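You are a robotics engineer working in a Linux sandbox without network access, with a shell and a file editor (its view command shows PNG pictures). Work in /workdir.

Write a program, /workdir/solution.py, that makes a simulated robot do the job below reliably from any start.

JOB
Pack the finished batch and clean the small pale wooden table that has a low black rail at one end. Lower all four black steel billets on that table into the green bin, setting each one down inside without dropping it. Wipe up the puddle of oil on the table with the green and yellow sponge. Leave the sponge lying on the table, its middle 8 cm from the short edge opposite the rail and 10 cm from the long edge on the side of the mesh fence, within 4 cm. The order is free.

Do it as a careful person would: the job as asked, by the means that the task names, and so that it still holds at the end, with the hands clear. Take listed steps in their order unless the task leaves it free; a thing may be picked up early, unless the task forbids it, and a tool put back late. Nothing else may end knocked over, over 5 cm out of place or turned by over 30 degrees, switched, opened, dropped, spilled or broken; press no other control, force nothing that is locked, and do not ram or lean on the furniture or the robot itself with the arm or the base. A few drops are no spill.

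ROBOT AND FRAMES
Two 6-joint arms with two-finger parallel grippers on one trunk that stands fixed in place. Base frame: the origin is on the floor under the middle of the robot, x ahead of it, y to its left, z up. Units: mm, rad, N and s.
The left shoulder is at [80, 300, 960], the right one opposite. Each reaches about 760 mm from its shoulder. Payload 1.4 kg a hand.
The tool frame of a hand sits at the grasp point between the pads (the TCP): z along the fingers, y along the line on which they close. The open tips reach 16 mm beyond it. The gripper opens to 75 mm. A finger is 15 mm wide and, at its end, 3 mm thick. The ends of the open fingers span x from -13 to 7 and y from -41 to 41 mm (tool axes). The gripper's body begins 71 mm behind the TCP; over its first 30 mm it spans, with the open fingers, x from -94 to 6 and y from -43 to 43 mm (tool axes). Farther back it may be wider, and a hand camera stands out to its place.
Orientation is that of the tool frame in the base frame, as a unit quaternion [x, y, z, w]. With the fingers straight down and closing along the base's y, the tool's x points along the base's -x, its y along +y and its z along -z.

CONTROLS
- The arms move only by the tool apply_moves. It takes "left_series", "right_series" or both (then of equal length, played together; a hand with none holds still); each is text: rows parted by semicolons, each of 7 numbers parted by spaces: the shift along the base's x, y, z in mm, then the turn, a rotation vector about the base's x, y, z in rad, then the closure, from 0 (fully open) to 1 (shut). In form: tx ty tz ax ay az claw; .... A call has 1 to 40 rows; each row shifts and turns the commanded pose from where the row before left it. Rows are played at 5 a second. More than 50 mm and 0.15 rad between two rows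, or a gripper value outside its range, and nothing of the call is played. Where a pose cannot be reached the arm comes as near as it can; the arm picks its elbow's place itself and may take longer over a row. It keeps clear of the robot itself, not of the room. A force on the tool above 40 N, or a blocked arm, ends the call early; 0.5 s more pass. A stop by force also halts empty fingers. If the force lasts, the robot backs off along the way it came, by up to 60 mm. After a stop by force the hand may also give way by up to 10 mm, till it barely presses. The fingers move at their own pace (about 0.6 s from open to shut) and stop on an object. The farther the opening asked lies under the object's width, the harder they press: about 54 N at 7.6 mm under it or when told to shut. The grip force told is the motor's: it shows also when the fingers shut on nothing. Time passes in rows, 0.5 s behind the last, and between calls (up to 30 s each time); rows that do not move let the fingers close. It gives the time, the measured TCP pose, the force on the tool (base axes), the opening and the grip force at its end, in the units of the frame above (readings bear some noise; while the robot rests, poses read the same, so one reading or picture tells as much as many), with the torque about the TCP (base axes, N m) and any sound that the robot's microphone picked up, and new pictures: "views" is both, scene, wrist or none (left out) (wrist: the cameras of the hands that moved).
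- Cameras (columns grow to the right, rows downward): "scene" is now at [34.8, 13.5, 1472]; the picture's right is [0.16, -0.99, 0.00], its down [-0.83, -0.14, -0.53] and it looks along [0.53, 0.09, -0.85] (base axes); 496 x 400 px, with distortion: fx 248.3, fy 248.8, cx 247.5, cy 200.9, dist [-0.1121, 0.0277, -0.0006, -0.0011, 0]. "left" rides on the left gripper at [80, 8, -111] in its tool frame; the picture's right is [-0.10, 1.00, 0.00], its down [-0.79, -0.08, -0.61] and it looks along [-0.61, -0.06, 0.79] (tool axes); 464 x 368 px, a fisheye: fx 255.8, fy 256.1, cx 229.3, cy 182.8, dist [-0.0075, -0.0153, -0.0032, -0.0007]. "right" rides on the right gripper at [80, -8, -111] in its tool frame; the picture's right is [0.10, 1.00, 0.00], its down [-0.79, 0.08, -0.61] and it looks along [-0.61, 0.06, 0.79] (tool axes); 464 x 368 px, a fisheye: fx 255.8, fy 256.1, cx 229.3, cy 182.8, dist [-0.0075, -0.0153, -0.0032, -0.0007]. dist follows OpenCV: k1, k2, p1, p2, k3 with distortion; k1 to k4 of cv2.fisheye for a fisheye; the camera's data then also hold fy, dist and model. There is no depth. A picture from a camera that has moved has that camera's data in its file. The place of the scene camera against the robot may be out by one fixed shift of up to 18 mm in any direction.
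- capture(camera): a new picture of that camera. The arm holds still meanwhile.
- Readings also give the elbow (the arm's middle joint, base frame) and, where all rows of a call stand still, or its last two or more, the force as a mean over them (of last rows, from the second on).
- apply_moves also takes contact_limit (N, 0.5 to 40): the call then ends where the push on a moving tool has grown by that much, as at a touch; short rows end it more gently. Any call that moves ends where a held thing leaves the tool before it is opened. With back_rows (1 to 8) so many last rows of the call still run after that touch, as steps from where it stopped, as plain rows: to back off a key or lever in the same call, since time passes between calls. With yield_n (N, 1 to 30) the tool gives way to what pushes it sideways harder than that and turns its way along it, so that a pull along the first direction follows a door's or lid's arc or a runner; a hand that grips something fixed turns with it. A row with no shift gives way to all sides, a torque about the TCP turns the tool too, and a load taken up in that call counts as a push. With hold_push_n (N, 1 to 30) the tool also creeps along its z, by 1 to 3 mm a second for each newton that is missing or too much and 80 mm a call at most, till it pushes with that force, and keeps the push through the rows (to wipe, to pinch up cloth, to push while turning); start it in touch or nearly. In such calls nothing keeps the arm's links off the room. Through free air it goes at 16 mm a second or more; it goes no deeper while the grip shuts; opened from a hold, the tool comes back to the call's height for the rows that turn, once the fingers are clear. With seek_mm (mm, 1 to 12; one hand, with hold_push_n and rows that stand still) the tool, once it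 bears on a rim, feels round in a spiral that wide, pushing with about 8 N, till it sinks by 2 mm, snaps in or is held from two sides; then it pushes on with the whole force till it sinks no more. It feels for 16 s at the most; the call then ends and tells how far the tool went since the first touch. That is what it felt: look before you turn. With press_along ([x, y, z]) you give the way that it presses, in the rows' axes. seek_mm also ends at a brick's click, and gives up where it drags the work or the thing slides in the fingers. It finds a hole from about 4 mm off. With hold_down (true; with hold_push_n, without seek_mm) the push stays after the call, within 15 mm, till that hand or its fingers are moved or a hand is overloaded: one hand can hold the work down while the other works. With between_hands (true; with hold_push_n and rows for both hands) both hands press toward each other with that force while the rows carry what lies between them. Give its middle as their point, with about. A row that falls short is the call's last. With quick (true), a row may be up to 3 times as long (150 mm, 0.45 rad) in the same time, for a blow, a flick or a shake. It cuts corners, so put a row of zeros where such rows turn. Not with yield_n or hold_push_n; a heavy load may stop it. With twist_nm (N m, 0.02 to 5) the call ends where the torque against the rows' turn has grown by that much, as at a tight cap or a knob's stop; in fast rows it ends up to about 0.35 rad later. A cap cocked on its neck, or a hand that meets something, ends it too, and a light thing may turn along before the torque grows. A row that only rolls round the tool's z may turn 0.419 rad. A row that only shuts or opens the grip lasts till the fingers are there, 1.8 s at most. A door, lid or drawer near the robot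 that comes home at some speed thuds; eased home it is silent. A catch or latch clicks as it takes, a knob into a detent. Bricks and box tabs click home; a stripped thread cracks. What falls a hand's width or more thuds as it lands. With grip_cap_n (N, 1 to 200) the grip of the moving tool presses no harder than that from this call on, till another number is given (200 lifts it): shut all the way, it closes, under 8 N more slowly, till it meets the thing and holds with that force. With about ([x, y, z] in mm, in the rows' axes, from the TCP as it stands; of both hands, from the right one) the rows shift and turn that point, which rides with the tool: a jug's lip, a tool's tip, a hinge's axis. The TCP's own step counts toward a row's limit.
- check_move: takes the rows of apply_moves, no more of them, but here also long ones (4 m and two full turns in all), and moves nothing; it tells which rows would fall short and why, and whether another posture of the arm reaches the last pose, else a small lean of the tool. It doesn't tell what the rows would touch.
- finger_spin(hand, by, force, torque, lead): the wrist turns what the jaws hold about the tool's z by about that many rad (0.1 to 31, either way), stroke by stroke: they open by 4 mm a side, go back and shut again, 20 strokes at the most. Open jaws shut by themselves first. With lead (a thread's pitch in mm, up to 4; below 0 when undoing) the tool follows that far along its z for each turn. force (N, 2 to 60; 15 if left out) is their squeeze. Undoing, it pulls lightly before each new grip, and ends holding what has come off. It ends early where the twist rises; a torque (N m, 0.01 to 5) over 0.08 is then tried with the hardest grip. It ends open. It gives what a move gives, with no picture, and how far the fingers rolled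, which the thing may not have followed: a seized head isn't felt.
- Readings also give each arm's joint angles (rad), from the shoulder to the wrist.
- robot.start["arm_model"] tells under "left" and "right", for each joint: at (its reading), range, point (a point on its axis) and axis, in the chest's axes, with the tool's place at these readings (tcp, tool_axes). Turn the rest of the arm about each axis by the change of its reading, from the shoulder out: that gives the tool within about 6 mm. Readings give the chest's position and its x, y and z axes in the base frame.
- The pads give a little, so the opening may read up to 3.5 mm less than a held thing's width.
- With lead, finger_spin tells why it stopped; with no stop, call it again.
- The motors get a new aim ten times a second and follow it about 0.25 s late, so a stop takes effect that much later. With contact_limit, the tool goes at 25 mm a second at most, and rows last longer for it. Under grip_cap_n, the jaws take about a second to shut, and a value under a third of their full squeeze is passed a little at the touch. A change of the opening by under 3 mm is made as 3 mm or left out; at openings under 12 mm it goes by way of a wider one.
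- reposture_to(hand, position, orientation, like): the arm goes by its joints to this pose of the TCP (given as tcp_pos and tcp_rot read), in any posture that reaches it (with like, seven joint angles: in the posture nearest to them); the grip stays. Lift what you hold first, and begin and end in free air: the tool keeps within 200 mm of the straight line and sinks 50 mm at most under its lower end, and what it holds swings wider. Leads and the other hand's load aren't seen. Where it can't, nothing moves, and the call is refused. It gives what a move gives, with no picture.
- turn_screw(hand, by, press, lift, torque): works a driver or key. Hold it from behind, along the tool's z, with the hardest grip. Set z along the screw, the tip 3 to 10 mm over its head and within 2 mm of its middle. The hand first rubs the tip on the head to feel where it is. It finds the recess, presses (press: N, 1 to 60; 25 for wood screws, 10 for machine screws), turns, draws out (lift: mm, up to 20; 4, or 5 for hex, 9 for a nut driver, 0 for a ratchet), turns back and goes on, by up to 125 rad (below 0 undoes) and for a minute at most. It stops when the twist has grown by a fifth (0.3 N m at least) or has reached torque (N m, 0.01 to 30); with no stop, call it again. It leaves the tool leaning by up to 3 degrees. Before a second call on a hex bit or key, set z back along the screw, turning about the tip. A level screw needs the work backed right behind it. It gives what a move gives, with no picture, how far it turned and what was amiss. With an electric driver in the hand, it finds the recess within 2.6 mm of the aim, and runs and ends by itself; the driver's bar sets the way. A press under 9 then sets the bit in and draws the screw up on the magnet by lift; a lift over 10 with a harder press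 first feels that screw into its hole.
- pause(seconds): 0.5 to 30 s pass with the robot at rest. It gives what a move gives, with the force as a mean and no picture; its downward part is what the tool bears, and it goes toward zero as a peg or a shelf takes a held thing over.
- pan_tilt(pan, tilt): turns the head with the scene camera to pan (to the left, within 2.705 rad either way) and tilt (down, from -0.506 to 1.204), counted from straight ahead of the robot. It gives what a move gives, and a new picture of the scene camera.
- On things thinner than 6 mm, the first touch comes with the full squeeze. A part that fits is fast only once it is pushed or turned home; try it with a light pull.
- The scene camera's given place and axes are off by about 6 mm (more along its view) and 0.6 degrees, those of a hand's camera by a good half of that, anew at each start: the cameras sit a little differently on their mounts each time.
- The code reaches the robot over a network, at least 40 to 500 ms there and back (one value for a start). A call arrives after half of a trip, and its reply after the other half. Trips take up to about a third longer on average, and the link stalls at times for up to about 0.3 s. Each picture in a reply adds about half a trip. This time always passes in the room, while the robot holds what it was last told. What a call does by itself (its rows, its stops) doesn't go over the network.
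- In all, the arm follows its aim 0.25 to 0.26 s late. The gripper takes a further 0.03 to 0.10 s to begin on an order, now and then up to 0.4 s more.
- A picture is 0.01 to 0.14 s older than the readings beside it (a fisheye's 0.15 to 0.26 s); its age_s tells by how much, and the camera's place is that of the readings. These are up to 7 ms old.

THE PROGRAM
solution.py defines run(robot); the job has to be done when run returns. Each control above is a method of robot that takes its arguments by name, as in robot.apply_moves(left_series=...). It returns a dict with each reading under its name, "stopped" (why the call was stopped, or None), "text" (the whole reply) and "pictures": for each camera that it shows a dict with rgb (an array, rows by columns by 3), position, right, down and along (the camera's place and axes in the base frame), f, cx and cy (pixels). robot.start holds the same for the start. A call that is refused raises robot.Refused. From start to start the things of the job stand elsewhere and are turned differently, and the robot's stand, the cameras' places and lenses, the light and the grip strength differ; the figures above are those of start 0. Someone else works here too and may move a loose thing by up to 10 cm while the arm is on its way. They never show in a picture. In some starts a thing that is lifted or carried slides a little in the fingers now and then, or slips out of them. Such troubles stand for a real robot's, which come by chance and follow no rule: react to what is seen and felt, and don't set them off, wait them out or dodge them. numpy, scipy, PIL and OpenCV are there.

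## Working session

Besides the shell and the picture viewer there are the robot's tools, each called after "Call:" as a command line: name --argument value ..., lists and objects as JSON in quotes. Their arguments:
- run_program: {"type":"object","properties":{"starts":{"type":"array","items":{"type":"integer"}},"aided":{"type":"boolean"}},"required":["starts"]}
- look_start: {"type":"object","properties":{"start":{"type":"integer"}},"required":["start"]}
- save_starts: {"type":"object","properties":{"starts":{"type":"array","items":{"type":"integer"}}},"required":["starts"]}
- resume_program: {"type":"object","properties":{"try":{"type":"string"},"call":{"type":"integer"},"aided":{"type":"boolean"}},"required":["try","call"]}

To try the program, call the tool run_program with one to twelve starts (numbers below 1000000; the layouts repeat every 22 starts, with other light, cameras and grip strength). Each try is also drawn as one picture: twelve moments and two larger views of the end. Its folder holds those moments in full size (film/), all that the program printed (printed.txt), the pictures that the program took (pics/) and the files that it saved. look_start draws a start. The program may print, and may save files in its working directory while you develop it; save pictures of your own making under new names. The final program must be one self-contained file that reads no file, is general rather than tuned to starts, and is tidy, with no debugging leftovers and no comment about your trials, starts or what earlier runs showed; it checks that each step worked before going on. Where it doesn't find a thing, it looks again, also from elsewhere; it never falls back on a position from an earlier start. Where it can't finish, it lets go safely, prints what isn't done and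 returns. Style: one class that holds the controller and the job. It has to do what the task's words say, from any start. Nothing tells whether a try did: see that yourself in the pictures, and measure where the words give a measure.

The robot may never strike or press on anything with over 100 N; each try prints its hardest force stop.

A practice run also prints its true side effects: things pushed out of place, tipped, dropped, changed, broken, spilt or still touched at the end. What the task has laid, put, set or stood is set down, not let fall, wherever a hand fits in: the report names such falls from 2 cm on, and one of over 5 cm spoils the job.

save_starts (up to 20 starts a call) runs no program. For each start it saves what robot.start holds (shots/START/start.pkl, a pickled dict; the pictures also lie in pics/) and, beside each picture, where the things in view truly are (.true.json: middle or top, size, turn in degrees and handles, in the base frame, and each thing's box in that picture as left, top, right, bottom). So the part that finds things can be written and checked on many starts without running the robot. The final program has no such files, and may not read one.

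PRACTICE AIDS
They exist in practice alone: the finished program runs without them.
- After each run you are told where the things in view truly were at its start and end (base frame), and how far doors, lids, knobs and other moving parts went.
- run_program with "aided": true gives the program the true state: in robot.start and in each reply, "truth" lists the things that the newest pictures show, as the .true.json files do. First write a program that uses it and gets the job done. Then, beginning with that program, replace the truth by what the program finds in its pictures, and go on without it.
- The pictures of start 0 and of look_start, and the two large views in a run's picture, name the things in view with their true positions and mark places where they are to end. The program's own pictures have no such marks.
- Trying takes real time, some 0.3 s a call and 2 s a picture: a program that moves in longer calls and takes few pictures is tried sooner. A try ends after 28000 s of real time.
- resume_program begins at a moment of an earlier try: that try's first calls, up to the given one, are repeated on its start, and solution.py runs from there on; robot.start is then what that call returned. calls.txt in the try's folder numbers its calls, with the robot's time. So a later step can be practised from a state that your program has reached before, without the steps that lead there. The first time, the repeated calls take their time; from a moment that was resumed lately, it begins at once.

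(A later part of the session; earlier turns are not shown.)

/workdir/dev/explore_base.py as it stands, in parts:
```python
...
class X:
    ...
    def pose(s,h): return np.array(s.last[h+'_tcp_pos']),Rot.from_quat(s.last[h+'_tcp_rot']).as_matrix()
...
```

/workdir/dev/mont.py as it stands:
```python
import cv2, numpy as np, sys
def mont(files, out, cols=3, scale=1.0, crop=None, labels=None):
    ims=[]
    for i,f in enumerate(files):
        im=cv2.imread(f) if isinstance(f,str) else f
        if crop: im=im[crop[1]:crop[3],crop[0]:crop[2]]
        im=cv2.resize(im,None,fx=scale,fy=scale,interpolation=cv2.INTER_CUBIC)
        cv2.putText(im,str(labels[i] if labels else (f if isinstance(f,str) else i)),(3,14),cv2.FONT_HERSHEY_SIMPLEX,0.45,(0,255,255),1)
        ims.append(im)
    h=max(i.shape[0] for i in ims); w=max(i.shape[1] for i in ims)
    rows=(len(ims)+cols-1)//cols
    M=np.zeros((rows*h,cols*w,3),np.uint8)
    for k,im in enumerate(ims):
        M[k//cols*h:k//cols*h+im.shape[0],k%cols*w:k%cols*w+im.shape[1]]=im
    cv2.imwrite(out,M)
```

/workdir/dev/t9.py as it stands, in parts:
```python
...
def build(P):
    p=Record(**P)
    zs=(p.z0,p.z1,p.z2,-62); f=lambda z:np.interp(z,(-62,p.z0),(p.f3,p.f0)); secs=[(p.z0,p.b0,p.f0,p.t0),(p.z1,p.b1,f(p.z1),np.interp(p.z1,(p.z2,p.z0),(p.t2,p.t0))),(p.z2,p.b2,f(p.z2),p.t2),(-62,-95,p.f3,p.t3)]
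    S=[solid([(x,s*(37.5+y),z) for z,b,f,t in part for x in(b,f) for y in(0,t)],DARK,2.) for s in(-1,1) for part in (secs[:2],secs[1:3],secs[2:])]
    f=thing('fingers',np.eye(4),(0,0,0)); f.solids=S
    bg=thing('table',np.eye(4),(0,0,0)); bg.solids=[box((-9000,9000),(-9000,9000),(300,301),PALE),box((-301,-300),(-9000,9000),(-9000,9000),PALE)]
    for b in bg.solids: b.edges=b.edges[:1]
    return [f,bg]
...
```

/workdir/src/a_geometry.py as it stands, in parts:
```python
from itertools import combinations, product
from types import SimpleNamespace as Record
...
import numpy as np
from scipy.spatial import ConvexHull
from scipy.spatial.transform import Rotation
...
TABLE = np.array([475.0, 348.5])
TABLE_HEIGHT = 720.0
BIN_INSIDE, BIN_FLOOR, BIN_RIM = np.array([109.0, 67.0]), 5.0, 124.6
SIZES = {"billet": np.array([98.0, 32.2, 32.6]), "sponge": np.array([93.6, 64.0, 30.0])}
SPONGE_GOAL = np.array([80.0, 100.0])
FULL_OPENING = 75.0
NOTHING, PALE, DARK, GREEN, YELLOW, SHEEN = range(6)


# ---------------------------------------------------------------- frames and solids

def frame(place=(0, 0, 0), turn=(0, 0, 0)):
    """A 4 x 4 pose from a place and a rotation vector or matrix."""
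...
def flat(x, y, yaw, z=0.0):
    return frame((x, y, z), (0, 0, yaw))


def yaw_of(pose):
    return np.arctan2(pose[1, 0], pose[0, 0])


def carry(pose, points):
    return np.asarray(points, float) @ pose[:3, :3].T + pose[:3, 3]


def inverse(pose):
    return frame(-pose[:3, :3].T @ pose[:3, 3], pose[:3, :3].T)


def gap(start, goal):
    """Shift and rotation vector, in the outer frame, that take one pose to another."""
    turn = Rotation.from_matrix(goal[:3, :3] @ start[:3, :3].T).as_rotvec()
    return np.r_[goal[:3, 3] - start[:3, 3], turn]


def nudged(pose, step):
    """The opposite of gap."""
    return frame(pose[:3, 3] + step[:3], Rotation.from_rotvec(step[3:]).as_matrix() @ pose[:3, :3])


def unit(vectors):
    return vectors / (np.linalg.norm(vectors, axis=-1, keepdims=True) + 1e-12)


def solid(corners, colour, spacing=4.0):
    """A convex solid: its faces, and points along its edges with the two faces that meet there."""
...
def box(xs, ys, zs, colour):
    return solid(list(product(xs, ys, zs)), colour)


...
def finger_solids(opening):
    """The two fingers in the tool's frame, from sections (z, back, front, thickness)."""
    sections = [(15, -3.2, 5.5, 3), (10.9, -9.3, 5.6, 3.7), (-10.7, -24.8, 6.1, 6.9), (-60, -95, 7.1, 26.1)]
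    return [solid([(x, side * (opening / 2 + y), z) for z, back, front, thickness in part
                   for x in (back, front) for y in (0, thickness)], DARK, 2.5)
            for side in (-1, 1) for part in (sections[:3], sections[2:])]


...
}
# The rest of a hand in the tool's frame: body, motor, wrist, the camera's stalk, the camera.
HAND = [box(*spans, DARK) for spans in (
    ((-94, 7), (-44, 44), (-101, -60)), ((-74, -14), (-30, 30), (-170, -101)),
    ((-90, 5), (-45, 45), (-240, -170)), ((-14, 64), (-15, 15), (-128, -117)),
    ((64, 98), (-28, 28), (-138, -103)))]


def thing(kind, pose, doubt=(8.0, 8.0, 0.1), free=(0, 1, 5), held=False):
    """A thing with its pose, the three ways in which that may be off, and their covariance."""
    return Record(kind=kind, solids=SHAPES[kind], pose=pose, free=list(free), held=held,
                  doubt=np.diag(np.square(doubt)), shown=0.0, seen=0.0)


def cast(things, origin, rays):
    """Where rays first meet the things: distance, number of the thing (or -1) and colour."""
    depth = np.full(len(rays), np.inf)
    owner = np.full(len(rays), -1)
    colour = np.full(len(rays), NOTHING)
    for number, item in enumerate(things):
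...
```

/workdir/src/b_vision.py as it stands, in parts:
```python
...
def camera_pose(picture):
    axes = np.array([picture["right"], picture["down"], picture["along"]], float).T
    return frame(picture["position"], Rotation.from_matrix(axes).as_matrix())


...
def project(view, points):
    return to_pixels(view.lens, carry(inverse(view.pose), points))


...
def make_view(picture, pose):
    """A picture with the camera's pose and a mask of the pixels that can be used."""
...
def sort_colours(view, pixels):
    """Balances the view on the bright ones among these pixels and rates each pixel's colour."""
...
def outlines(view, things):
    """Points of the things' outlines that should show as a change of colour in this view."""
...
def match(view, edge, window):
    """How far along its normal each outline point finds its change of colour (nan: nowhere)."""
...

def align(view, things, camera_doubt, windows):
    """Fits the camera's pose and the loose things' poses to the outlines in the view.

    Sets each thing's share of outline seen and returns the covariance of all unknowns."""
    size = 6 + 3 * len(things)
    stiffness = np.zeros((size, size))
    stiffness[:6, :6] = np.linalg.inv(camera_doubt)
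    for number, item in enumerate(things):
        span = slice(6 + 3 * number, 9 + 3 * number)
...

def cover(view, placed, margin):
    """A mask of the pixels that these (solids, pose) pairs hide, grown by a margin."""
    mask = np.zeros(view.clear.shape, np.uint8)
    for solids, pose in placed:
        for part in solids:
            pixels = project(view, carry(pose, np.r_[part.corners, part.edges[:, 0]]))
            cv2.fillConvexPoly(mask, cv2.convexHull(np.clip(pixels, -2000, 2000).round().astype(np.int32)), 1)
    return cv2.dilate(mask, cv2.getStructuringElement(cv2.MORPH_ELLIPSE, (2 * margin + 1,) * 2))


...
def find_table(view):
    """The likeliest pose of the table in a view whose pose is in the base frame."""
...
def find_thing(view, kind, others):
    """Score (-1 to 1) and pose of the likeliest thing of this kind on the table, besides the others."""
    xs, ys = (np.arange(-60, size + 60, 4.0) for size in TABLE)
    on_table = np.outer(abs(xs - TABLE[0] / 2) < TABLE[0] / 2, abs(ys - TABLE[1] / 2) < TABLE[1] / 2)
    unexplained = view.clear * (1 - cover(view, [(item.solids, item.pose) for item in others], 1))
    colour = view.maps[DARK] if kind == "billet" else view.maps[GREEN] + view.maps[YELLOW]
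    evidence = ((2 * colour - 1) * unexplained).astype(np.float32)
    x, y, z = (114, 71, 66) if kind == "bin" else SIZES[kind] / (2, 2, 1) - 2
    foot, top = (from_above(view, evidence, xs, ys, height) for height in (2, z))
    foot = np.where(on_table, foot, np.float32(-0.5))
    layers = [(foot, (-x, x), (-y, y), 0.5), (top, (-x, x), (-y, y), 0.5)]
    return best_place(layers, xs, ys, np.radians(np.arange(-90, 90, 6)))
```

View /workdir/dev/m0.png

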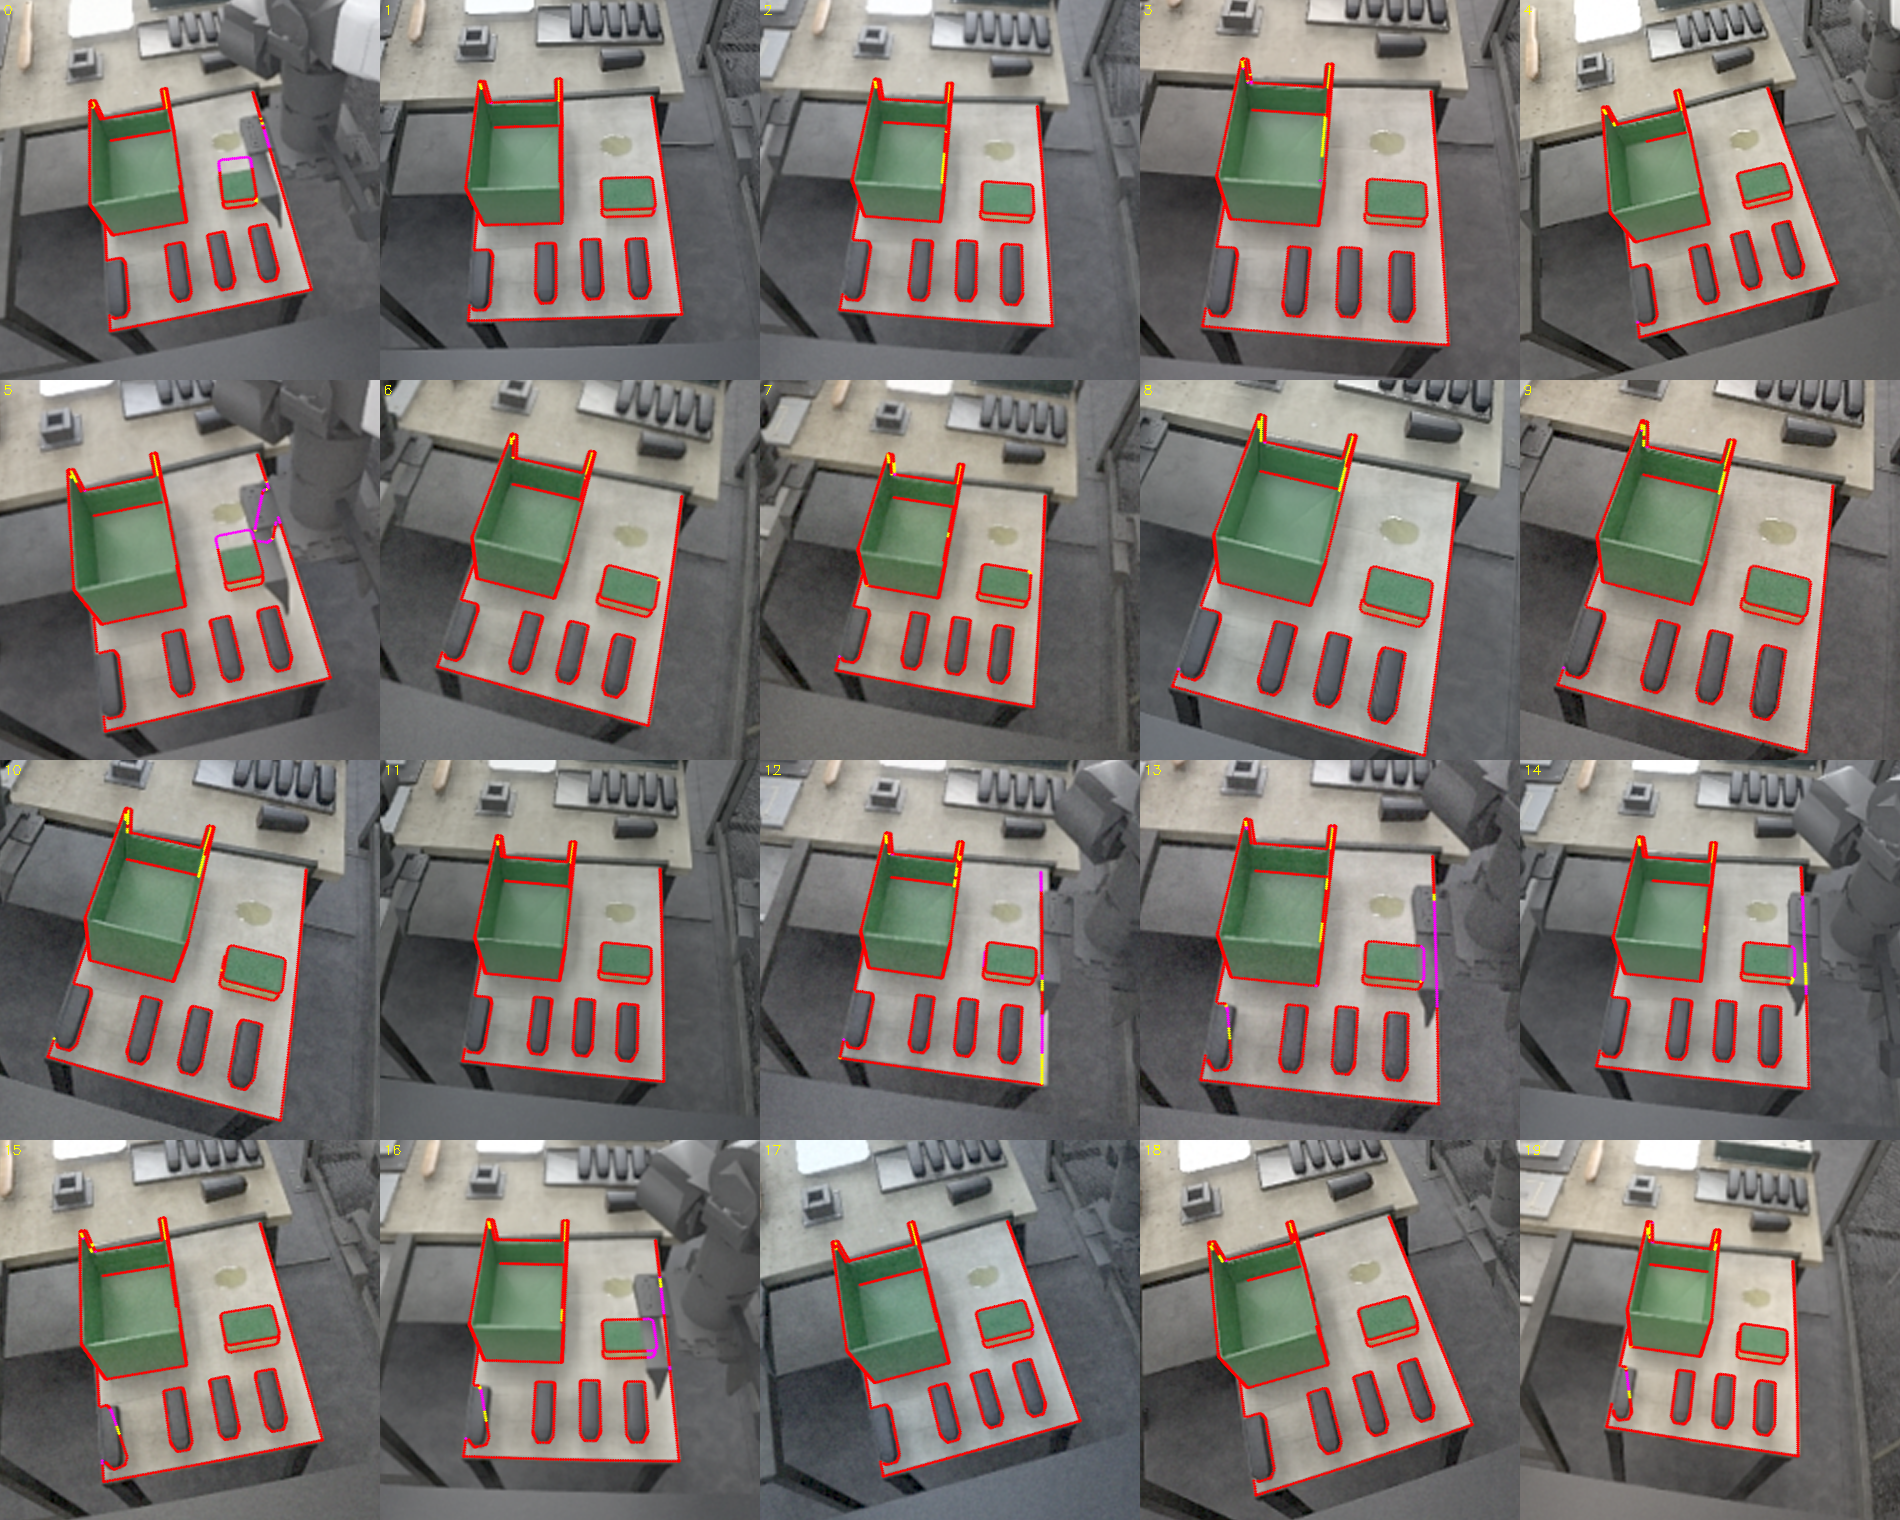

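```bash
cd /workdir && cat > src/c_arm.py <<'EOF'


# ---------------------------------------------------------------- arms

def make_arm(name, start):
    """An arm's joints, its camera's mount and what is known of their errors."""
    model = start["arm_model"][name]
    chest = frame(start["chest position"], np.transpose(start["chest axes"]))
    joints = np.flatnonzero(np.any(model["axis"], axis=1))
    zero, limits, points, axes = (np.array(model[key], float)[joints] for key in ("at", "range", "point", "axis"))
    limits += (0.08, -0.08)
    limits[ELBOW, 0] = 0.55
    tool_axes = Rotation.from_matrix(np.transpose(model["tool_axes"])).as_matrix()
    tcp = frame(start[name + "_tcp_pos"], Rotation.from_quat(start[name + "_tcp_rot"]).as_matrix())
    return Record(name=name, joints=joints, zero=zero, limits=limits, points=carry(chest, points),
                  axes=unit(axes) @ chest[:3, :3].T, tool=chest @ frame(model["tcp"], tool_axes),
                  mount=inverse(tcp) @ camera_pose(start["pictures"][name]), mount_doubt=25 * np.eye(3),
                  bias=np.zeros(9), doubt=BIAS_DOUBT.copy(), last_look=zero,
                  opening=FULL_OPENING, load=None, grip=None)


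def forward(arm, angles):
    """The tool's poses in the base frame, and their Jacobians, for rows of joint angles."""
    poses = np.tile(np.eye(4), (len(angles), 1, 1))
    axes, points = [], []
    for axis, point, change in zip(arm.axes, arm.points, (angles - arm.zero).T):
        axes.append(poses[:, :3, :3] @ axis)
        points.append(poses[:, :3, :3] @ point + poses[:, :3, 3])
        poses[:, :3, :3] = poses[:, :3, :3] @ Rotation.from_rotvec(change[:, None] * axis).as_matrix()
        poses[:, :3, 3] = points[-1] - poses[:, :3, :3] @ point
    poses = poses @ arm.tool
    shifts = np.cross(axes, poses[:, :3, 3] - np.array(points))
    return poses, np.concatenate([shifts, axes], -1).transpose(1, 2, 0)


def backward(arm, goals):
    """Joint angles that come nearest to these poses in the base frame, and what is missing (mm)."""
    lever = np.array([1, 1, 1, 150, 150, 150.0])
    angles = np.tile(EASY_POSTURE, (len(goals), 1))
    for _ in range(30):
        poses, jacobians = forward(arm, angles)
        turns = Rotation.from_matrix(goals[:, :3, :3] @ poses[:, :3, :3].transpose(0, 2, 1)).as_rotvec()
        miss = np.c_[goals[:, :3, 3] - poses[:, :3, 3], turns] * lever
        jacobians = jacobians * lever[:, None]
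        for _ in range(2):
            across = jacobians.transpose(0, 2, 1)
            step = np.linalg.solve(across @ jacobians + 30 * np.eye(6), across @ miss[..., None])[..., 0]
            stuck = np.where(step < 0, angles <= arm.limits[:, 0], angles >= arm.limits[:, 1])
            jacobians = jacobians * ~stuck[:, None]
        step *= 0.4 / np.maximum(abs(step).max(1, keepdims=True), 0.4)
        angles = np.clip(angles + step, *arm.limits.T)
    return angles, np.linalg.norm(miss, axis=1)


def surface(solids, every):
    """Points spread over the edges of these solids."""
    return np.concatenate([np.r_[part.corners, part.edges[::every, 0]] for part in solids])


def clearance(poses, points, things):
    """How far these points, carried by each of the poses, keep from the things' sides."""
    room = np.full(len(poses), np.inf)
    for item in things:
        local = (inverse(item.pose) @ poses)[:, :3].astype(np.float32) @ np.c_[points, np.ones(len(points))].T.astype(np.float32)
        for part in item.solids:
            if part.colour not in (PALE, SHEEN):
                faces = part.faces.astype(np.float32)
                room = np.minimum(room, (faces[:, :3] @ local + faces[:, 3:]).max(1).min(1))
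    return room


def grip_pose(kind, pitch, flipped):
    """The pose in the tool's frame of a thing that is held by its middle, the hand pitched against it."""
    tool = frame((0, 0, GRIP_HEIGHT[kind]), (0, 0, np.pi * flipped)) @ frame(turn=(0, np.pi - pitch, 0))
    return frame(PAD_MIDDLE) @ inverse(tool)


def resting(item, pose, height):
    """This pose, raised or lowered until the thing's lowest corner is at that height."""
    lowest = min(carry(pose, part.corners)[:, 2].min() for part in item.solids)
    return frame((0, 0, height - lowest)) @ pose
EOF
python - <<'EOF'
s=open('src/a_geometry.py').read()
s=s.replace('''FULL_OPENING = 75.0
''','''FULL_OPENING = 75.0
PAD_MIDDLE = (-2.0, 0.0, 7.0)
GRIP_HEIGHT = {"billet": 17.0, "sponge": 20.0}
ELBOW, EASY_POSTURE = 2, np.array([0.0, 0.6, 1.4, 0.9, 1.57, 0.0])
# An arm's bias: what its six joints read too little (rad), then a shift of the whole arm.
BIAS_DOUBT = np.diag(np.square([0.03] * 6 + [12.0] * 3))
''')
open('src/a_geometry.py','w').write(s)
EOF
cat > dev/t11.py <<'EOF'
exec(open('/workdir/dev/lib.py').read())
import time
S=pickle.load(open('shots/0/start.pkl','rb'))
arms={n:make_arm(n,S) for n in('left','right')}
O=np.array([244,-185.6,720]); base=frame(O)
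B=[thing('billet',flat(x-O[0],y-O[1],0)) for x,y in((319,-117),(321,-41),(316,36),(306,143))]
bin_=thing('bin',flat(530-O[0],80-O[1],0)); sp=thing('sponge',flat(460-O[0],-110-O[1],np.pi/2)); tb=thing('table',np.eye(4))
pit=np.arange(-8,41,4)
def pts(op): return np.r_[surface(HAND,2),surface(finger_solids(op),3)]
print(len(pts(50)),pit)
t0=time.time()
for b in B:
  for n,a in arms.items():
    T=np.array([b.pose@inverse(grip_pose('billet',np.radians(p),0)) for p in pit])
    q,m=backward(a,base@T); c=clearance(T,pts(54),[tb,bin_,sp]+[o for o in B if o is not b])
    print((b.pose[:2,3]+O[:2]),n,' '.join('%3d/%.1f'%(min(x,99),e) if k<1 else '   -   ' for x,k,e in zip(c,m,q[:,2])))
print()
for sx,sy in product((55,-52),(-29,29)):
  for n,a in arms.items():
   for roll in (8,14,20):
    b=thing('billet',bin_.pose@resting(B[0],frame((sx,sy,0),(np.radians(roll)*np.sign(sy),0,0))@frame((0,0,-16.5)),5))
    T=np.array([b.pose@inverse(grip_pose('billet',np.radians(p),0)) for p in pit])
    oth=[thing('billet',bin_.pose@flat(x,y,0,5)) for x,y in product((55,-52),(-29,29)) if (x,y)!=(sx,sy) and x>=sx]
    q,m=backward(a,base@T); c=clearance(T,pts(44),[tb,bin_]+oth)
    q2,m2=backward(a,base@frame((0,0,145))@T)
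    print(sx,sy,n,roll,' '.join('%3d/%.1f'%(min(x,99),e) if k<1 else '   -   ' for x,k,e in zip(c,np.maximum(m,m2),np.minimum(q,q2)[:,2])))
print(time.time()-t0)
EOF
python dev/t11.py
```

```text
768 [-8 -4  0  4  8 12 16 20 24 28 32 36 40]
[ 319. -117.] left    -     25/0.7  26/0.8  26/0.9  26/1.0  25/1.1  25/1.2  24/1.3  24/1.3  24/1.4  23/1.5  22/1.5  22/1.5
[ 319. -117.] right  24/1.8  25/1.9  26/2.0  26/2.1  26/2.1  25/2.2  25/2.3  24/2.3  24/2.4  24/2.4  23/2.5  22/2.5  22/2.6
[321. -41.] left  -2/1.2  -2/1.3   1/1.4   6/1.4  11/1.5  17/1.6  23/1.6  25/1.7  24/1.8  24/1.8  23/1.9  22/1.9  22/1.9
[321. -41.] right  -2/1.6  -2/1.7   1/1.7   6/1.8  11/1.9  17/1.9  23/2.0  25/2.1  24/2.1  24/2.2  23/2.2  22/2.3  22/2.3
[316.  36.] left  -2/1.6   0/1.7   6/1.7  11/1.8  16/1.9  22/1.9  26/2.0  26/2.1  25/2.1  24/2.2  24/2.2  23/2.3  22/2.3
[316.  36.] right  -2/1.2   0/1.3   6/1.4  11/1.5  16/1.6  22/1.6  26/1.7  26/1.7  25/1.8  24/1.9  24/1.9  23/1.9  22/2.0
[306. 143.] left   3/2.0  10/2.0  16/2.1  21/2.2  26/2.2  32/2.3  38/2.4  45/2.4  51/2.5  51/2.6  51/2.6  50/2.7  49/2.7
[306. 143.] right    -       -     16/0.6  21/0.7  26/0.9  32/1.0  38/1.1  45/1.1  51/1.2  51/1.3  51/1.3  50/1.4  49/1.4

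55 -29 left 8    -       -       -       -       -       -       -       -       -      0/0.7   0/0.9  -2/1.1  -2/1.2
55 -29 left 14    -       -       -       -       -       -       -       -      6/0.6   5/0.9   2/1.0  -2/1.2  -2/1.3
55 -29 left 20    -       -       -       -       -       -       -       -      2/0.8   1/1.0   1/1.1  -2/1.3  -2/1.4
55 -29 right 8    -       -       -       -       -       -       -       -       -       -       -       -       -   
55 -29 right 14    -       -       -       -       -       -       -       -       -       -       -       -       -   
55 -29 right 20    -       -       -       -       -       -       -       -       -       -       -       -       -   
55 29 left 8    -       -       -       -       -       -       -       -       -      0/0.6   0/0.9  -2/1.1  -2/1.2
55 29 left 14    -       -       -       -       -       -       -       -       -       -      2/0.8  -2/1.0  -2/1.1
55 29 left 20    -       -       -       -       -       -       -       -       -       -      1/0.6  -2/0.9  -2/1.1
55 29 right 8    -       -       -       -       -       -       -       -       -       -       -       -       -   
55 29 right 14    -       -       -       -       -       -       -       -       -       -       -       -       -   
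55 29 right 20    -       -       -       -       -       -       -       -       -       -       -       -       -   
-52 -29 left 8    -       -       -      2/0.7   2/0.9   2/1.1   1/1.2   1/1.3   1/1.4  -1/1.5  -2/1.6  -2/1.7  -2/1.8
-52 -29 left 14    -       -      3/0.6   8/0.9   7/1.0   4/1.2   3/1.3   2/1.4   1/1.5  -1/1.6  -2/1.7  -2/1.8  -2/1.8
-52 -29 left 20    -     -1/0.6   3/0.8   4/1.0   3/1.1   2/1.3   0/1.4  -1/1.5  -2/1.6  -2/1.7  -2/1.8  -2/1.8  -2/1.9
-52 -29 right 8    -       -       -       -       -       -       -       -       -       -     -2/0.7  -2/0.9  -2/1.0
-52 -29 right 14    -       -       -       -       -       -       -       -       -       -       -     -2/0.6  -2/0.8
-52 -29 right 20    -       -       -       -       -       -       -       -       -       -       -       -     -2/0.6
-52 29 left 8    -       -       -       -      2/0.8   2/1.0   1/1.1   1/1.3   1/1.4  -1/1.5  -2/1.6  -2/1.7  -2/1.8
-52 29 left 14    -       -       -       -      7/0.7   5/0.9   3/1.0   1/1.2   0/1.3  -1/1.4  -2/1.5  -2/1.6  -2/1.7
-52 29 left 20    -       -       -       -       -      1/0.7   0/0.9   0/1.1   0/1.2  -1/1.3  -2/1.4  -2/1.5  -2/1.7
-52 29 right 8    -       -       -       -       -       -       -       -       -       -     -2/0.7  -2/0.9  -2/1.0
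-52 29 right 14    -       -       -       -       -       -       -       -      0/0.6  -1/0.8  -2/1.0  -2/1.1  -2/1.2
-52 29 right 20    -       -       -       -       -       -       -      0/0.7   0/0.9  -1/1.0  -2/1.1  -2/1.2  -2/1.3
1.309992790222168
```

```bash
cd /workdir && python - <<'EOF'
s=open('src/a_geometry.py').read()
s=s.replace("from itertools import","from copy import copy\nfrom itertools import")
a=s.index('# The rest of a hand'); b=s.index('def thing(')
s=s[:a]+'''# The rest of a hand in the tool's frame: body, motor, wrist, the camera's stalk, the camera.
HAND = [box((-94, 7), (-43, 43), (-101, -60), DARK), box((-74, -14), (-30, 30), (-170, -101), DARK),
        box((-90, 5), (-45, 45), (-240, -170), DARK), box((-14, 70), (-15, 15), (-127, -118), DARK),
        solid([(x, y, z) for x, z in ((100, -122), (84, -102), (64, -118), (80, -138)) for y in (-22, 22)], DARK)]


'''+s[b:]
s=s.replace('''held=held,
                  doubt=np.diag(np.square(doubt)), shown=0.0, seen=0.0)''','''held=held,
                  doubt=np.diag(np.square(doubt)), shown=0.0, seen=0.0)


def displace(item, step):
    """Moves a thing by a step in its three free ways."""
    twist = np.zeros(6)
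    twist[item.free] = step
    item.pose = item.pose @ frame(twist[:3], twist[3:])''')
open('src/a_geometry.py','w').write(s)

s=open('src/b_vision.py').read()
a=s.index('def align('); b=s.index('def cover(')
s=s[:a]+'''def align(view, things, camera_doubt, windows, start=None):
    """Fits copies of the camera and of the things to the outlines in the view.

    The unknowns are six for the camera and three for each thing; start is a first step in them.
    Each copy tells how much outline it should show, and which share of that was seen."""
    view, things = copy(view), [copy(item) for item in things]
    doubt = block_diag(camera_doubt, *(item.doubt for item in things))
    stiffness = normal_matrix = np.linalg.inv(doubt + 1e-10 * np.eye(len(doubt)))
    spans = [slice(6 + 3 * number, 9 + 3 * number) for number in range(len(things))]
    moved = np.zeros(len(doubt))

    def advance(step):
        moved[:] += step
        before, view.pose = view.pose, nudged(view.pose, step[:6])
        for item, span in zip(things, spans):
            displace(item, step[span])
            if item.held:
                item.pose = view.pose @ inverse(before) @ item.pose

    if start is not None:
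        advance(np.linalg.cholesky(doubt + 1e-12 * np.eye(len(doubt))) @ start)
    for window in windows:
        edge = outlines(view, things)
        miss = match(view, edge, window) if len(edge.point) else np.zeros(0)
        found = ~np.isnan(miss)
        for number, item in enumerate(things):
            weight = edge.weight * (edge.owner == number)
            item.shown = weight.sum()
            item.seen = weight[found & (abs(miss) < 1.5)].sum() / (item.shown + 1e-6)
        if not found.any():
            continue
        point, pixel, normal, owner, weight, miss = (
            column[found] for column in (edge.point, edge.pixel, edge.normal, edge.owner, edge.weight, miss))
        slope = np.stack([((project(view, point + 0.1 * axis) - pixel) * normal).sum(1) / 0.1
                          for axis in np.eye(3)], 1)
        jacobian = np.zeros((len(point), len(doubt)))
        jacobian[:, :6] = -np.c_[slope, np.cross(point - view.pose[:3, 3], slope)]
        for number, item in enumerate(things):
            rows = owner == number
            local = slope[rows] @ item.pose[:3, :3]
            twist = np.c_[local, np.cross(carry(inverse(item.pose), point[rows]), local)]
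            jacobian[rows, spans[number]] = twist[:, item.free]
            if item.held:
                jacobian[rows, :6] = 0
        scale = max(0.6, window / 5)
        step = np.zeros(len(doubt))
        for softness in (3, 2, 1, 1, 1):
            trust = weight / (1 + ((miss - jacobian @ step) / (softness * scale)) ** 2) / (2 * scale) ** 2
            normal_matrix = stiffness + jacobian.T @ (trust[:, None] * jacobian)
            step = np.linalg.solve(normal_matrix, jacobian.T @ (trust * miss) - stiffness @ moved)
        advance(step)
    doubt = np.linalg.inv(normal_matrix)
    for item, span in zip(things, spans):
        item.doubt = doubt[span, span]
    matched = sum(item.shown * item.seen for item in things)
    return Record(view=view, things=things, camera_doubt=doubt[:6, :6],
                  seen=matched / (sum(item.shown for item in things) + 1e-6),
                  merit=matched - moved @ stiffness @ moved)


def best_alignment(view, things, camera_doubt):
    """Aligns with ever wider windows, and then from scattered starts, until the fit is good."""
    scatter = np.random.default_rng(0).normal(size=(10, 6 + 3 * len(things)))
    attempts = [(NARROW, None), (MEDIUM, None), (WIDE, None)] + [(MEDIUM, start) for start in scatter]
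    fits = []
    for windows, start in attempts:
        fits.append(align(view, things, camera_doubt, windows, start))
        best = max(fits, key=lambda fit: fit.merit)
        if len(fits) > 1 and best.seen > 0.85:
            break
    return best


'''+s[b:]
s+='''

def discover(view, kind, others):
    """A thing of this kind that the view shows besides the others, or None."""
    score, pose = find_thing(view, kind, others)
    if score < 0.4:
        return None
    poses = [pose, pose @ flat(0, 0, np.pi)]
    if kind == "sponge":
        poses[1] = pose @ frame((0, 0, SIZES[kind][2]), (np.pi, 0, 0))
    if kind == "billet" and any(lies_in(pose, item) for item in others if item.kind == "bin"):
        poses = [frame((0, 0, BIN_FLOOR)) @ pose for pose in poses]
    found = max((align(view, others + [thing(kind, pose)], STEADY, MEDIUM).things[-1] for pose in poses),
                key=lambda item: item.shown * (item.seen - 0.5))
    return found if found.seen > 0.6 and found.shown > 10 else None


def lies_in(pose, container):
    return bool((abs(carry(inverse(container.pose), pose[:3, 3])[:2]) < BIN_INSIDE).all())
'''
s=s.replace('''    unexplained = view.clear * (1 - cover(view, [(item.solids, item.pose) for item in others], 1))
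    colour = view.maps[DARK] if kind == "billet" else view.maps[GREEN] + view.maps[YELLOW]
    evidence = ((2 * colour - 1) * unexplained).astype(np.float32)
''','''    colour = view.maps[DARK] if kind == "billet" else view.maps[GREEN] + view.maps[YELLOW]
    evidence = ((2 * colour - 1) * view.clear).astype(np.float32)
    for item in others:
        if item.kind != "table":
            hidden = cover(view, [(item.solids, item.pose)], 1) > 0
            alike = (item.kind == "billet") == (kind == "billet")
            evidence[hidden] = 0 if alike else np.maximum(evidence[hidden], 0)
''')
open('src/b_vision.py','w').write(s)
s=open('src/a_geometry.py').read()
s=s.replace("from scipy.spatial import ConvexHull","from scipy.linalg import block_diag\nfrom scipy.spatial import ConvexHull")
s=s.replace('''SHEEN = range(6)
''','''SHEEN = range(6)
# How far (pixels) outlines are sought in each round of a fit.
NARROW, MEDIUM, WIDE = (6, 4, 3, 3), (16, 10, 6, 4, 3, 3), (40, 25, 14, 8, 4, 3, 3)
STEADY = np.zeros((6, 6))
''')
open('src/a_geometry.py','w').write(s)
EOF
cat > src/d_job.py <<'EOF'


# ---------------------------------------------------------------- the controller and the job

class PackAndClean:
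    """Keeps a model of the table and of both hands in the table's frame, and works from it."""

    def __init__(self, robot):
        self.robot = robot
        self.reading = robot.start
        self.arms = [make_arm(name, robot.start) for name in ("left", "right")]
        self.stand = frame((0, 0, -TABLE_HEIGHT))
        self.things = []

    # ------------------------------------------------------------ moving

    def angles(self, arm):
        return np.array(self.reading[arm.name + "_joint angles"])[arm.joints]

    def tcp(self, arm):
        """Where the tool truly is, as far as is known."""
        poses, _ = forward(arm, self.angles(arm)[None] + arm.bias[:6])
        return frame(arm.bias[6:]) @ self.stand @ poses[0]

    def postures(self, arm, goals):
        """The joint readings that put the tool truly at these poses, and what is missing (mm)."""
        biased = copy(arm)
        biased.zero = arm.zero - arm.bias[:6]
        return backward(biased, inverse(frame(arm.bias[6:]) @ self.stand) @ np.array(goals))

    def play(self, arm, steps, **options):
        """Plays steps (shift and turn in the base frame); returns why the robot stopped, if it did."""
        closure = 1 - arm.opening / FULL_OPENING
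        rows = [" ".join(f"{value:.4f}" for value in (*step, closure)) for step in steps]
        for first in range(0, len(rows), 40):
            self.reading = self.robot.apply_moves(
                **{arm.name + "_series": ";".join(rows[first:first + 40])}, **options)
            if self.reading["stopped"]:
                break
        if arm.load:
            arm.load.pose = self.tcp(arm) @ arm.grip
        return self.reading["stopped"]

    def go(self, arm, *goals, pace=30.0, **options):
        """Moves the tool along straight lines, easing in and out, by at most pace mm a row."""
        path = [self.tcp(arm)]
        for goal in goals:
            start, way = path[-1], gap(path[-1], goal)
            count = int(1.6 * max(np.linalg.norm(way[:3]) / pace, np.linalg.norm(way[3:]) / 0.12)) + 1
            path += [nudged(start, way * (1 - np.cos(np.pi * k / count)) / 2) for k in range(1, count + 1)]
        angles, _ = self.postures(arm, path[1:])
        poses, _ = forward(arm, np.r_[[self.angles(arm)], angles])
        steps = []
        for step in map(gap, poses, poses[1:]):
            parts = int(max(np.linalg.norm(step[:3]) / 48, np.linalg.norm(step[3:]) / 0.14)) + 1
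            steps += [step / parts] * parts
        stopped = self.play(arm, steps + [np.zeros(6)], **options)
        if stopped:
            raise RuntimeError(f"the {arm.name} hand was stopped: {stopped}")

    def miss(self, arm, goal):
        way = gap(self.tcp(arm), goal)
        return max(np.linalg.norm(way[:3]), 100 * np.linalg.norm(way[3:]))

    def settle(self, arm, goal, within=1.5):
        """Takes out what the soft joints left over."""
        for _ in range(3):
            if self.miss(arm, goal) > within:
                self.go(arm, goal, pace=8)

    def travel(self, arm, goal):
        """Goes up, across above everything on the table, and down to the goal."""
        here = self.tcp(arm)
        height = max(TRAVEL_HEIGHT, goal[2, 3])
        corners = [frame((0, 0, height - pose[2, 3])) @ pose for pose in (here, goal) if pose[2, 3] < height - 15]
        self.go(arm, *corners, goal, pace=30 if arm.load else 42)

    def set_opening(self, arm, opening):
        arm.opening = opening
        self.play(arm, np.zeros((4, 6)))
        return self.reading[arm.name + "_opening"]

    def park(self, arm):
        side = np.sign(arm.points[0, 1])
        self.travel(arm, self.stand @ frame((340, 320 * side, TABLE_HEIGHT + 220), (0, np.pi, 0)))

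    # ------------------------------------------------------------ seeing

    def known(self, kind):
        return [item for item in self.things if item.kind == kind]

    def packed(self, item):
        return item.kind == "billet" and any(lies_in(item.pose, container) for container in self.known("bin"))

    def update_things(self, view, camera_doubt, held=()):
        """Fits camera and things to a view, and looks anew for those that are not where they were."""
        spots = np.stack(np.meshgrid(*(np.arange(10, size, 15) for size in TABLE), [0]), -1).reshape(-1, 3)
        sort_colours(view, project(view, spots))
        for item in self.things[1:]:
            item.doubt = item.doubt + np.diag(np.square([0.7, 0.7, 0.007]))
        things = self.things + list(held)
        fit = best_alignment(view, things, camera_doubt)
        for item, fitted in sorted(zip(self.things[1:], fit.things[1:]), key=lambda pair: pair[1].seen):
            if fitted.shown < 12 or fitted.seen > 0.8:
                continue
            rival = discover(fit.view, item.kind, [other for other in fit.things if other is not fitted])
            if rival and rival.seen > fitted.seen + 0.15:
                self.relocate(item, rival.pose)
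                fit = best_alignment(view, things, camera_doubt)
        for item, fitted in zip(things, fit.things):
            vars(item).update(vars(fitted))
        self.things[1:] = [item for item in self.things[1:]
                           if item.shown < 12 or item.seen > 0.3 or self.packed(item)]
        return fit

    def relocate(self, item, pose):
        riders = [other for other in self.things if item.kind == "bin" and self.packed(other)]
        shift = pose @ inverse(item.pose)
        for moved in riders + [item]:
            vars(moved).update(vars(thing(moved.kind, shift @ moved.pose)))

    def complete(self, view):
        """Adds the things that the view shows and the model lacks."""
        for kind, count in (("bin", 1), ("sponge", 1), ("billet", 4)):
            while len(self.known(kind)) + sum(arm.load is not None and arm.load.kind == kind for arm in self.arms) < count:
                item = discover(view, kind, self.things)
                if not item:
                    break
                self.things.append(item)

    def find_the_table(self):
        for pan, tilt in ((0, 1.0), (0, 0.8), (0.5, 0.9), (-0.5, 0.9)):
            self.reading = self.robot.pan_tilt(pan=pan, tilt=tilt)
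            picture = self.reading["pictures"]["scene"]
            view = make_view(picture, camera_pose(picture))
            sort_colours(view, np.zeros((1, 2)))
            view.pose = inverse(find_table(view)) @ view.pose
            self.things = [thing("table", np.eye(4), (0, 0, 0))]
            fit = self.update_things(view, SCENE_DOUBT)
            self.complete(fit.view)
            if self.known("bin"):
                fit = self.update_things(fit.view, SCENE_DOUBT)
            if self.known("bin") and self.things[0].seen > 0.6:
                stand = fit.view.pose @ inverse(camera_pose(picture))
                middle = np.r_[TABLE / 2, 0]
                self.stand = frame(middle, (0, 0, yaw_of(stand))) @ frame(-carry(inverse(stand), middle))
                return fit.view
        raise RuntimeError("the table with the green bin was not found")

    def look(self, arm):
        """Takes a picture with a hand's camera; corrects the things, the grip and the arm's bias."""
        picture = self.robot.capture(camera=arm.name)["pictures"][arm.name]
        opening = self.reading[arm.name + "_opening"]
        tcp = self.tcp(arm)
        view = make_view(picture, tcp @ arm.mount)
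        bare = view.clear
        margin = 5 + int(2 * np.sqrt(arm.mount_doubt.max()))
        body = cover(view, [([box((-100, 8), (-70, 70), (-140, -52), DARK)], tcp)], margin)
        view.clear = bare * (1 - body) * (1 - cover(view, [(finger_solids(opening), tcp)], margin))
        held = []
        if arm.load:
            held = [thing(arm.load.kind, tcp @ arm.grip, (6, 4, 0.1), (0, 2, 4), held=True)]

        angles = self.angles(arm)
        drift = np.r_[0.004 + 0.02 * abs(angles - arm.last_look), 1, 1, 1]
        arm.doubt, arm.last_look = arm.doubt + np.diag(drift ** 2), angles
        jacobian = forward(arm, angles[None] + arm.bias[:6])[1][0]
        shifts, turns = self.stand[:3, :3] @ jacobian.reshape(2, 3, 6)
        shifts = shifts + np.cross(turns.T, view.pose[:3, 3] - tcp[:3, 3]).T
        effect = np.block([[shifts, np.eye(3)], [turns, np.zeros((3, 3))]])
        expected = effect @ arm.doubt @ effect.T
        fit = self.update_things(view, expected, held)
        if held and held[0].seen > 0.5:
            arm.grip = arm.mount @ inverse(fit.view.pose) @ held[0].pose
        if arm.mount_doubt.max() > 0.4 and opening > FULL_OPENING - 2:
            self.calibrate(arm, fit.view, bare * (1 - body))
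        gain = arm.doubt @ effect.T @ np.linalg.inv(expected)
        arm.bias = arm.bias + gain @ gap(tcp @ arm.mount, fit.view.pose)
        arm.doubt = arm.doubt - gain @ (expected - fit.camera_doubt) @ gain.T
        if arm.load:
            arm.load.pose = self.tcp(arm) @ arm.grip
        self.complete(fit.view)
        fit.held = held
        return fit

    def calibrate(self, arm, view, clear):
        """Finds the camera's place on the hand from the outlines of the open fingers."""
        view = copy(view)
        view.clear = clear
        fingers = thing("fingers", view.pose @ inverse(arm.mount), free=(0, 1, 2))
        fingers.doubt = arm.mount_doubt
        fingers = best_alignment(view, self.things + [fingers], STEADY).things[-1]
        if fingers.seen > 0.7:
            arm.mount, arm.mount_doubt = inverse(fingers.pose) @ view.pose, fingers.doubt

    def overview(self, arm, x=70.0, y=TABLE[1] / 2):
        arm.opening = FULL_OPENING
        self.travel(arm, frame((x, y, TRAVEL_HEIGHT + 20), (0, np.pi - 0.1, 0)))
        return self.look(arm)
EOF
sed -i 's/^STEADY = np.zeros((6, 6))/STEADY = np.zeros((6, 6))\nSCENE_DOUBT = np.diag(np.square([15, 15, 15, 0.02, 0.02, 0.05]))\nTRAVEL_HEIGHT = 180.0/' src/a_geometry.py
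cat > dev/hooks.py <<'EOF'


# ===================== dev hooks
import pickle, time as _time
np.set_printoptions(precision=1, suppress=True, linewidth=170)
ORIGIN = None
LOG = []
OUT = []
def note(*a):
    OUT.append(' '.join(str(x) for x in a))
def _draw(view, things, S=1.5):
    im=(255*(view.lens['rgb'][...,::-1]/255.)**.6).astype('uint8').copy()
    im[view.clear<.5]=im[view.clear<.5]//4*3
    im=cv2.resize(im,None,fx=S,fy=S,interpolation=cv2.INTER_CUBIC)
    e=outlines(view,things); m=match(view,e,3) if len(e.point) else []
    for p,d in zip(e.pixel,m):
        c=(255,0,255) if np.isnan(d) else (0,0,255) if abs(d)<1.5 else (0,255,255)
        cv2.circle(im,tuple(np.int32(((p+.5)*S-.5)*8)),6,c,-1,cv2.LINE_AA,3)
    return im
class Spy:
    def __init__(s, robot):
        s._r=robot; s.start=robot.start; s.Refused=robot.Refused; s.n=0; s.truth=robot.start.get('truth'); LOG.append(('start',{},robot.start))
    def __getattr__(s, name):
        f=getattr(s._r,name)
        def call(**k):
            r=f(**k); s.n+=1; LOG.append((name,k,r))
            if r.get('truth'): s.truth=r['truth']
            if r.get('stopped'): note('   !! call',s.n,'stopped:',r['stopped'])
            return r
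        return call
def ang(T):
    return np.degrees(Rotation.from_matrix(T[:3,:3]@np.diag([-1.,1,-1])).as_euler('yxz'))*(-1,1,1)
_look=PackAndClean.look; _go=PackAndClean.go; _upd=PackAndClean.update_things
def upd(self,view,cd,held=()):
    fit=_upd(self,view,cd,held); cv2.imwrite('v%03d.jpg'%self.robot.n,_draw(fit.view,fit.things)); return fit
def look(self, arm):
    b=self.tcp(arm); t0=_time.process_time(); fit=_look(self,arm); a=self.tcp(arm); g=gap(b,a)
    note('%3d look %s'%(self.robot.n,arm.name[0]),a[:3,3],ang(a),'d',g[:3],np.degrees(g[3:]),'sd',np.sqrt(np.diag(fit.camera_doubt))[:3],
         ' '.join('%s%d/%d'%(t.kind[:3],t.shown,100*t.seen) for t in fit.things if t.shown>1),'%.1fs'%(_time.process_time()-t0))
    if arm.load:
        p=arm.load.pose; note('      load',p[:3,3],np.degrees(Rotation.from_matrix(p[:3,:3]).as_euler('xyz')),'pad',carry(inverse(arm.grip),PAD_MIDDLE),'sd',np.sqrt(np.diag(fit.held[0].doubt))*(1,1,57))
    return fit
def go(self, arm, *goals, **k):
    try: _go(self,arm,*goals,**k)
    finally:
        g=gap(goals[-1],self.tcp(arm)); r=self.reading
        note('%3d go %s'%(self.robot.n,arm.name[0]),goals[-1][:3,3],ang(goals[-1]),'off',g[:3],np.degrees(g[3:]),'F',np.array(r[arm.name+'_contact_force']),'op',r[arm.name+'_opening'],'el %.2f'%self.angles(arm)[2],'t',r['time'])
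PackAndClean.look=look; PackAndClean.go=go; PackAndClean.update_things=upd
def finish():
    open('notes.txt','w').write('\n'.join(OUT)+'\n'); pickle.dump(LOG,open('log.pkl','wb'))
def truths(job):
    return [(t['name'][-6:],t['centre'],t.get('yaw'),t.get('tilt')) for t in job.robot.truth or [] if t['name'] in('ground steel billet','pass bin','sponge')]
EOF
cat > dev/e1.py <<'EOF'
def run(robot):
    j=PackAndClean(Spy(robot))
    try:
        for a in j.arms: j.park(a)
        j.find_the_table()
        note(inverse(j.stand)[:3,3],[(t.kind,t.pose[:2,3]) for t in j.things])
        a=j.arms[0]
        j.overview(a); note('mount',a.mount[:3,3],np.sqrt(np.diag(a.mount_doubt)))
        j.overview(a,60,240); note('mount',a.mount[:3,3],np.sqrt(np.diag(a.mount_doubt)))
        note([(t.kind,t.pose[:2,3],round(np.degrees(yaw_of(t.pose)))) for t in j.things])
        # touch the table with the tips
        T=lambda z: frame((170,40,z),(0,np.pi-.0,0))
        T=lambda z: frame((65,275,z),(0,np.pi-.15,0))
        a.opening=20; j.travel(a,T(70)); j.look(a)
        j.go(a,T(30),pace=10); j.look(a); j.settle(a,T(30))
        for k in range(12):
            j.play(a,[(0,0,-2.5,0,0,0)]+[np.zeros(6)]*2); note('step',k,j.tcp(a)[:3,3],ang(j.tcp(a)),np.array(j.reading['left_contact_force']))
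            if k in(3,7,11): j.look(a)
        j.go(a,T(70)); j.look(a)
        b=max(j.known('billet'),key=lambda t:t.pose[1,3])
        grip=grip_pose('billet',np.radians(28),abs(yaw_of(b.pose))>1.5)
        G=lambda z: frame((0,0,z))@b.pose@inverse(grip)
        a.opening=56; j.travel(a,G(100)); j.look(a)
        j.go(a,G(40),pace=15); j.look(a); j.settle(a,G(40))
        j.go(a,G(0),pace=8); j.look(a); j.settle(a,G(0))
        note('open',j.set_opening(a,0),j.reading['left_grasp_force'])
        j.things.remove(b) if 0 else None
        j.things=[t for t in j.things if t is not b]
        a.load=b; a.grip=inverse(j.tcp(a))@b.pose; a.grip[1,3]=0; rest=b.pose.copy()
        j.look(a)
        for k in range(6):
            j.play(a,[(0,0,5,0,0,0)]+[np.zeros(6)]*2); note('up',k,j.tcp(a)[:3,3],ang(j.tcp(a)),np.array(j.reading['left_contact_force']))
        j.look(a); note(truths(j))
        H=lambda z: frame((0,0,z))@rest@inverse(a.grip)
        j.go(a,H(150)); j.look(a); note(truths(j))
        j.go(a,H(40),pace=15); j.look(a); j.settle(a,H(40))
        j.go(a,H(10),pace=8); j.look(a)
        for k in range(12):
            j.play(a,[(0,0,-2.5,0,0,0)]+[np.zeros(6)]*2); note('down',k,a.load.pose[:3,3],ang(j.tcp(a)),np.array(j.reading['left_contact_force']))
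            if k in(5,11): j.look(a)
        j.set_opening(a,46); j.things.append(thing('billet',resting(b,flat(*b.pose[:2,3],yaw_of(b.pose)),0))); a.load=None
        note('opened',j.tcp(a)[:3,3]); j.look(a)
        j.park(a)
    finally: finish()
EOF
cat > dev/build.sh <<'EOF'
#!/bin/bash
# usage: build.sh [extra files...]
cd /workdir; cat src/[a-z]_*.py "$@" > solution.py; python -m py_compile solution.py
EOF
chmod +x dev/build.sh; dev/build.sh dev/hooks.py dev/e1.py
```

```text
(no output)
```

Call:
run_program --starts '[0]' --aided true

```text
start 0: the program ran to its end; ended at 135 s after 75 calls; force stops 0; side effects: sponge was laid on the spill, not wiped over it; picture: runs/006_start0/film.png
truly, at the start (base frame, mm): ground steel billet middle [319.0, -117.0, 736.0], turned 90.0 degrees; pass bin middle [530.0, 80.0, 782.0], turned 90.0 degrees; ground steel billet middle [321.0, -41.0, 736.0], turned 90.0 degrees; ground steel billet middle [316.0, 36.0, 736.0], turned 90.0 degrees; ground steel billet middle [306.0, 143.0, 736.0], turned 90.0 degrees; sponge middle [460.0, -110.0, 736.0]; billet table top [455.0, -12.0, 720.0], turned 90.0 degrees; short T-handle hex key middle [631.0, -458.0, 902.0], turned 125.0 degrees; bent T-handle hex key middle [687.0, -460.0, 872.0], turned 110.0 degrees; crumpled white rag middle [608.0, -525.0, 1040.0], its own corners [[645.0, -573.0, 1012.0], [654.0, -511.0, 1016.0], [584.0, -498.0, 1012.0], [573.0, -541.0, 1018.0]], 43% lying open; spare clamp jaw middle [581.0, -472.0, 1141.0], turned 88.0 degrees; long T-handle hex key middle [759.0, -453.0, 827.0], turned 102.0 degrees; spare clamp jaw middle [611.0, -515.0, 1156.0], turned 98.0 degrees
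truly, at the end (base frame, mm): ground steel billet middle [319.0, -117.0, 736.0], turned 90.0 degrees; pass bin middle [530.0, 80.0, 782.0], turned 90.0 degrees; ground steel billet middle [321.0, -41.0, 736.0], turned 90.0 degrees; ground steel billet middle [316.0, 36.0, 736.0], turned 90.0 degrees; ground steel billet middle [306.0, 143.0, 736.0], turned 90.0 degrees; sponge middle [460.0, -110.0, 736.0]; billet table top [455.0, -12.0, 720.0], turned 90.0 degrees; short T-handle hex key middle [631.0, -458.0, 902.0], turned 125.0 degrees; spare clamp jaw middle [581.0, -472.0, 1141.0], turned 88.0 degrees; crumpled white rag middle [608.0, -525.0, 1040.0], its own corners [[645.0, -573.0, 1012.0], [654.0, -511.0, 1016.0], [584.0, -498.0, 1012.0], [573.0, -541.0, 1018.0]], 43% lying open; bent T-handle hex key middle [687.0, -460.0, 872.0], turned 110.0 degrees; spare clamp jaw middle [611.0, -515.0, 1156.0], turned 98.0 degrees; spare clamp jaw middle [592.0, -560.0, 1152.0], turned 125.0 degrees
```

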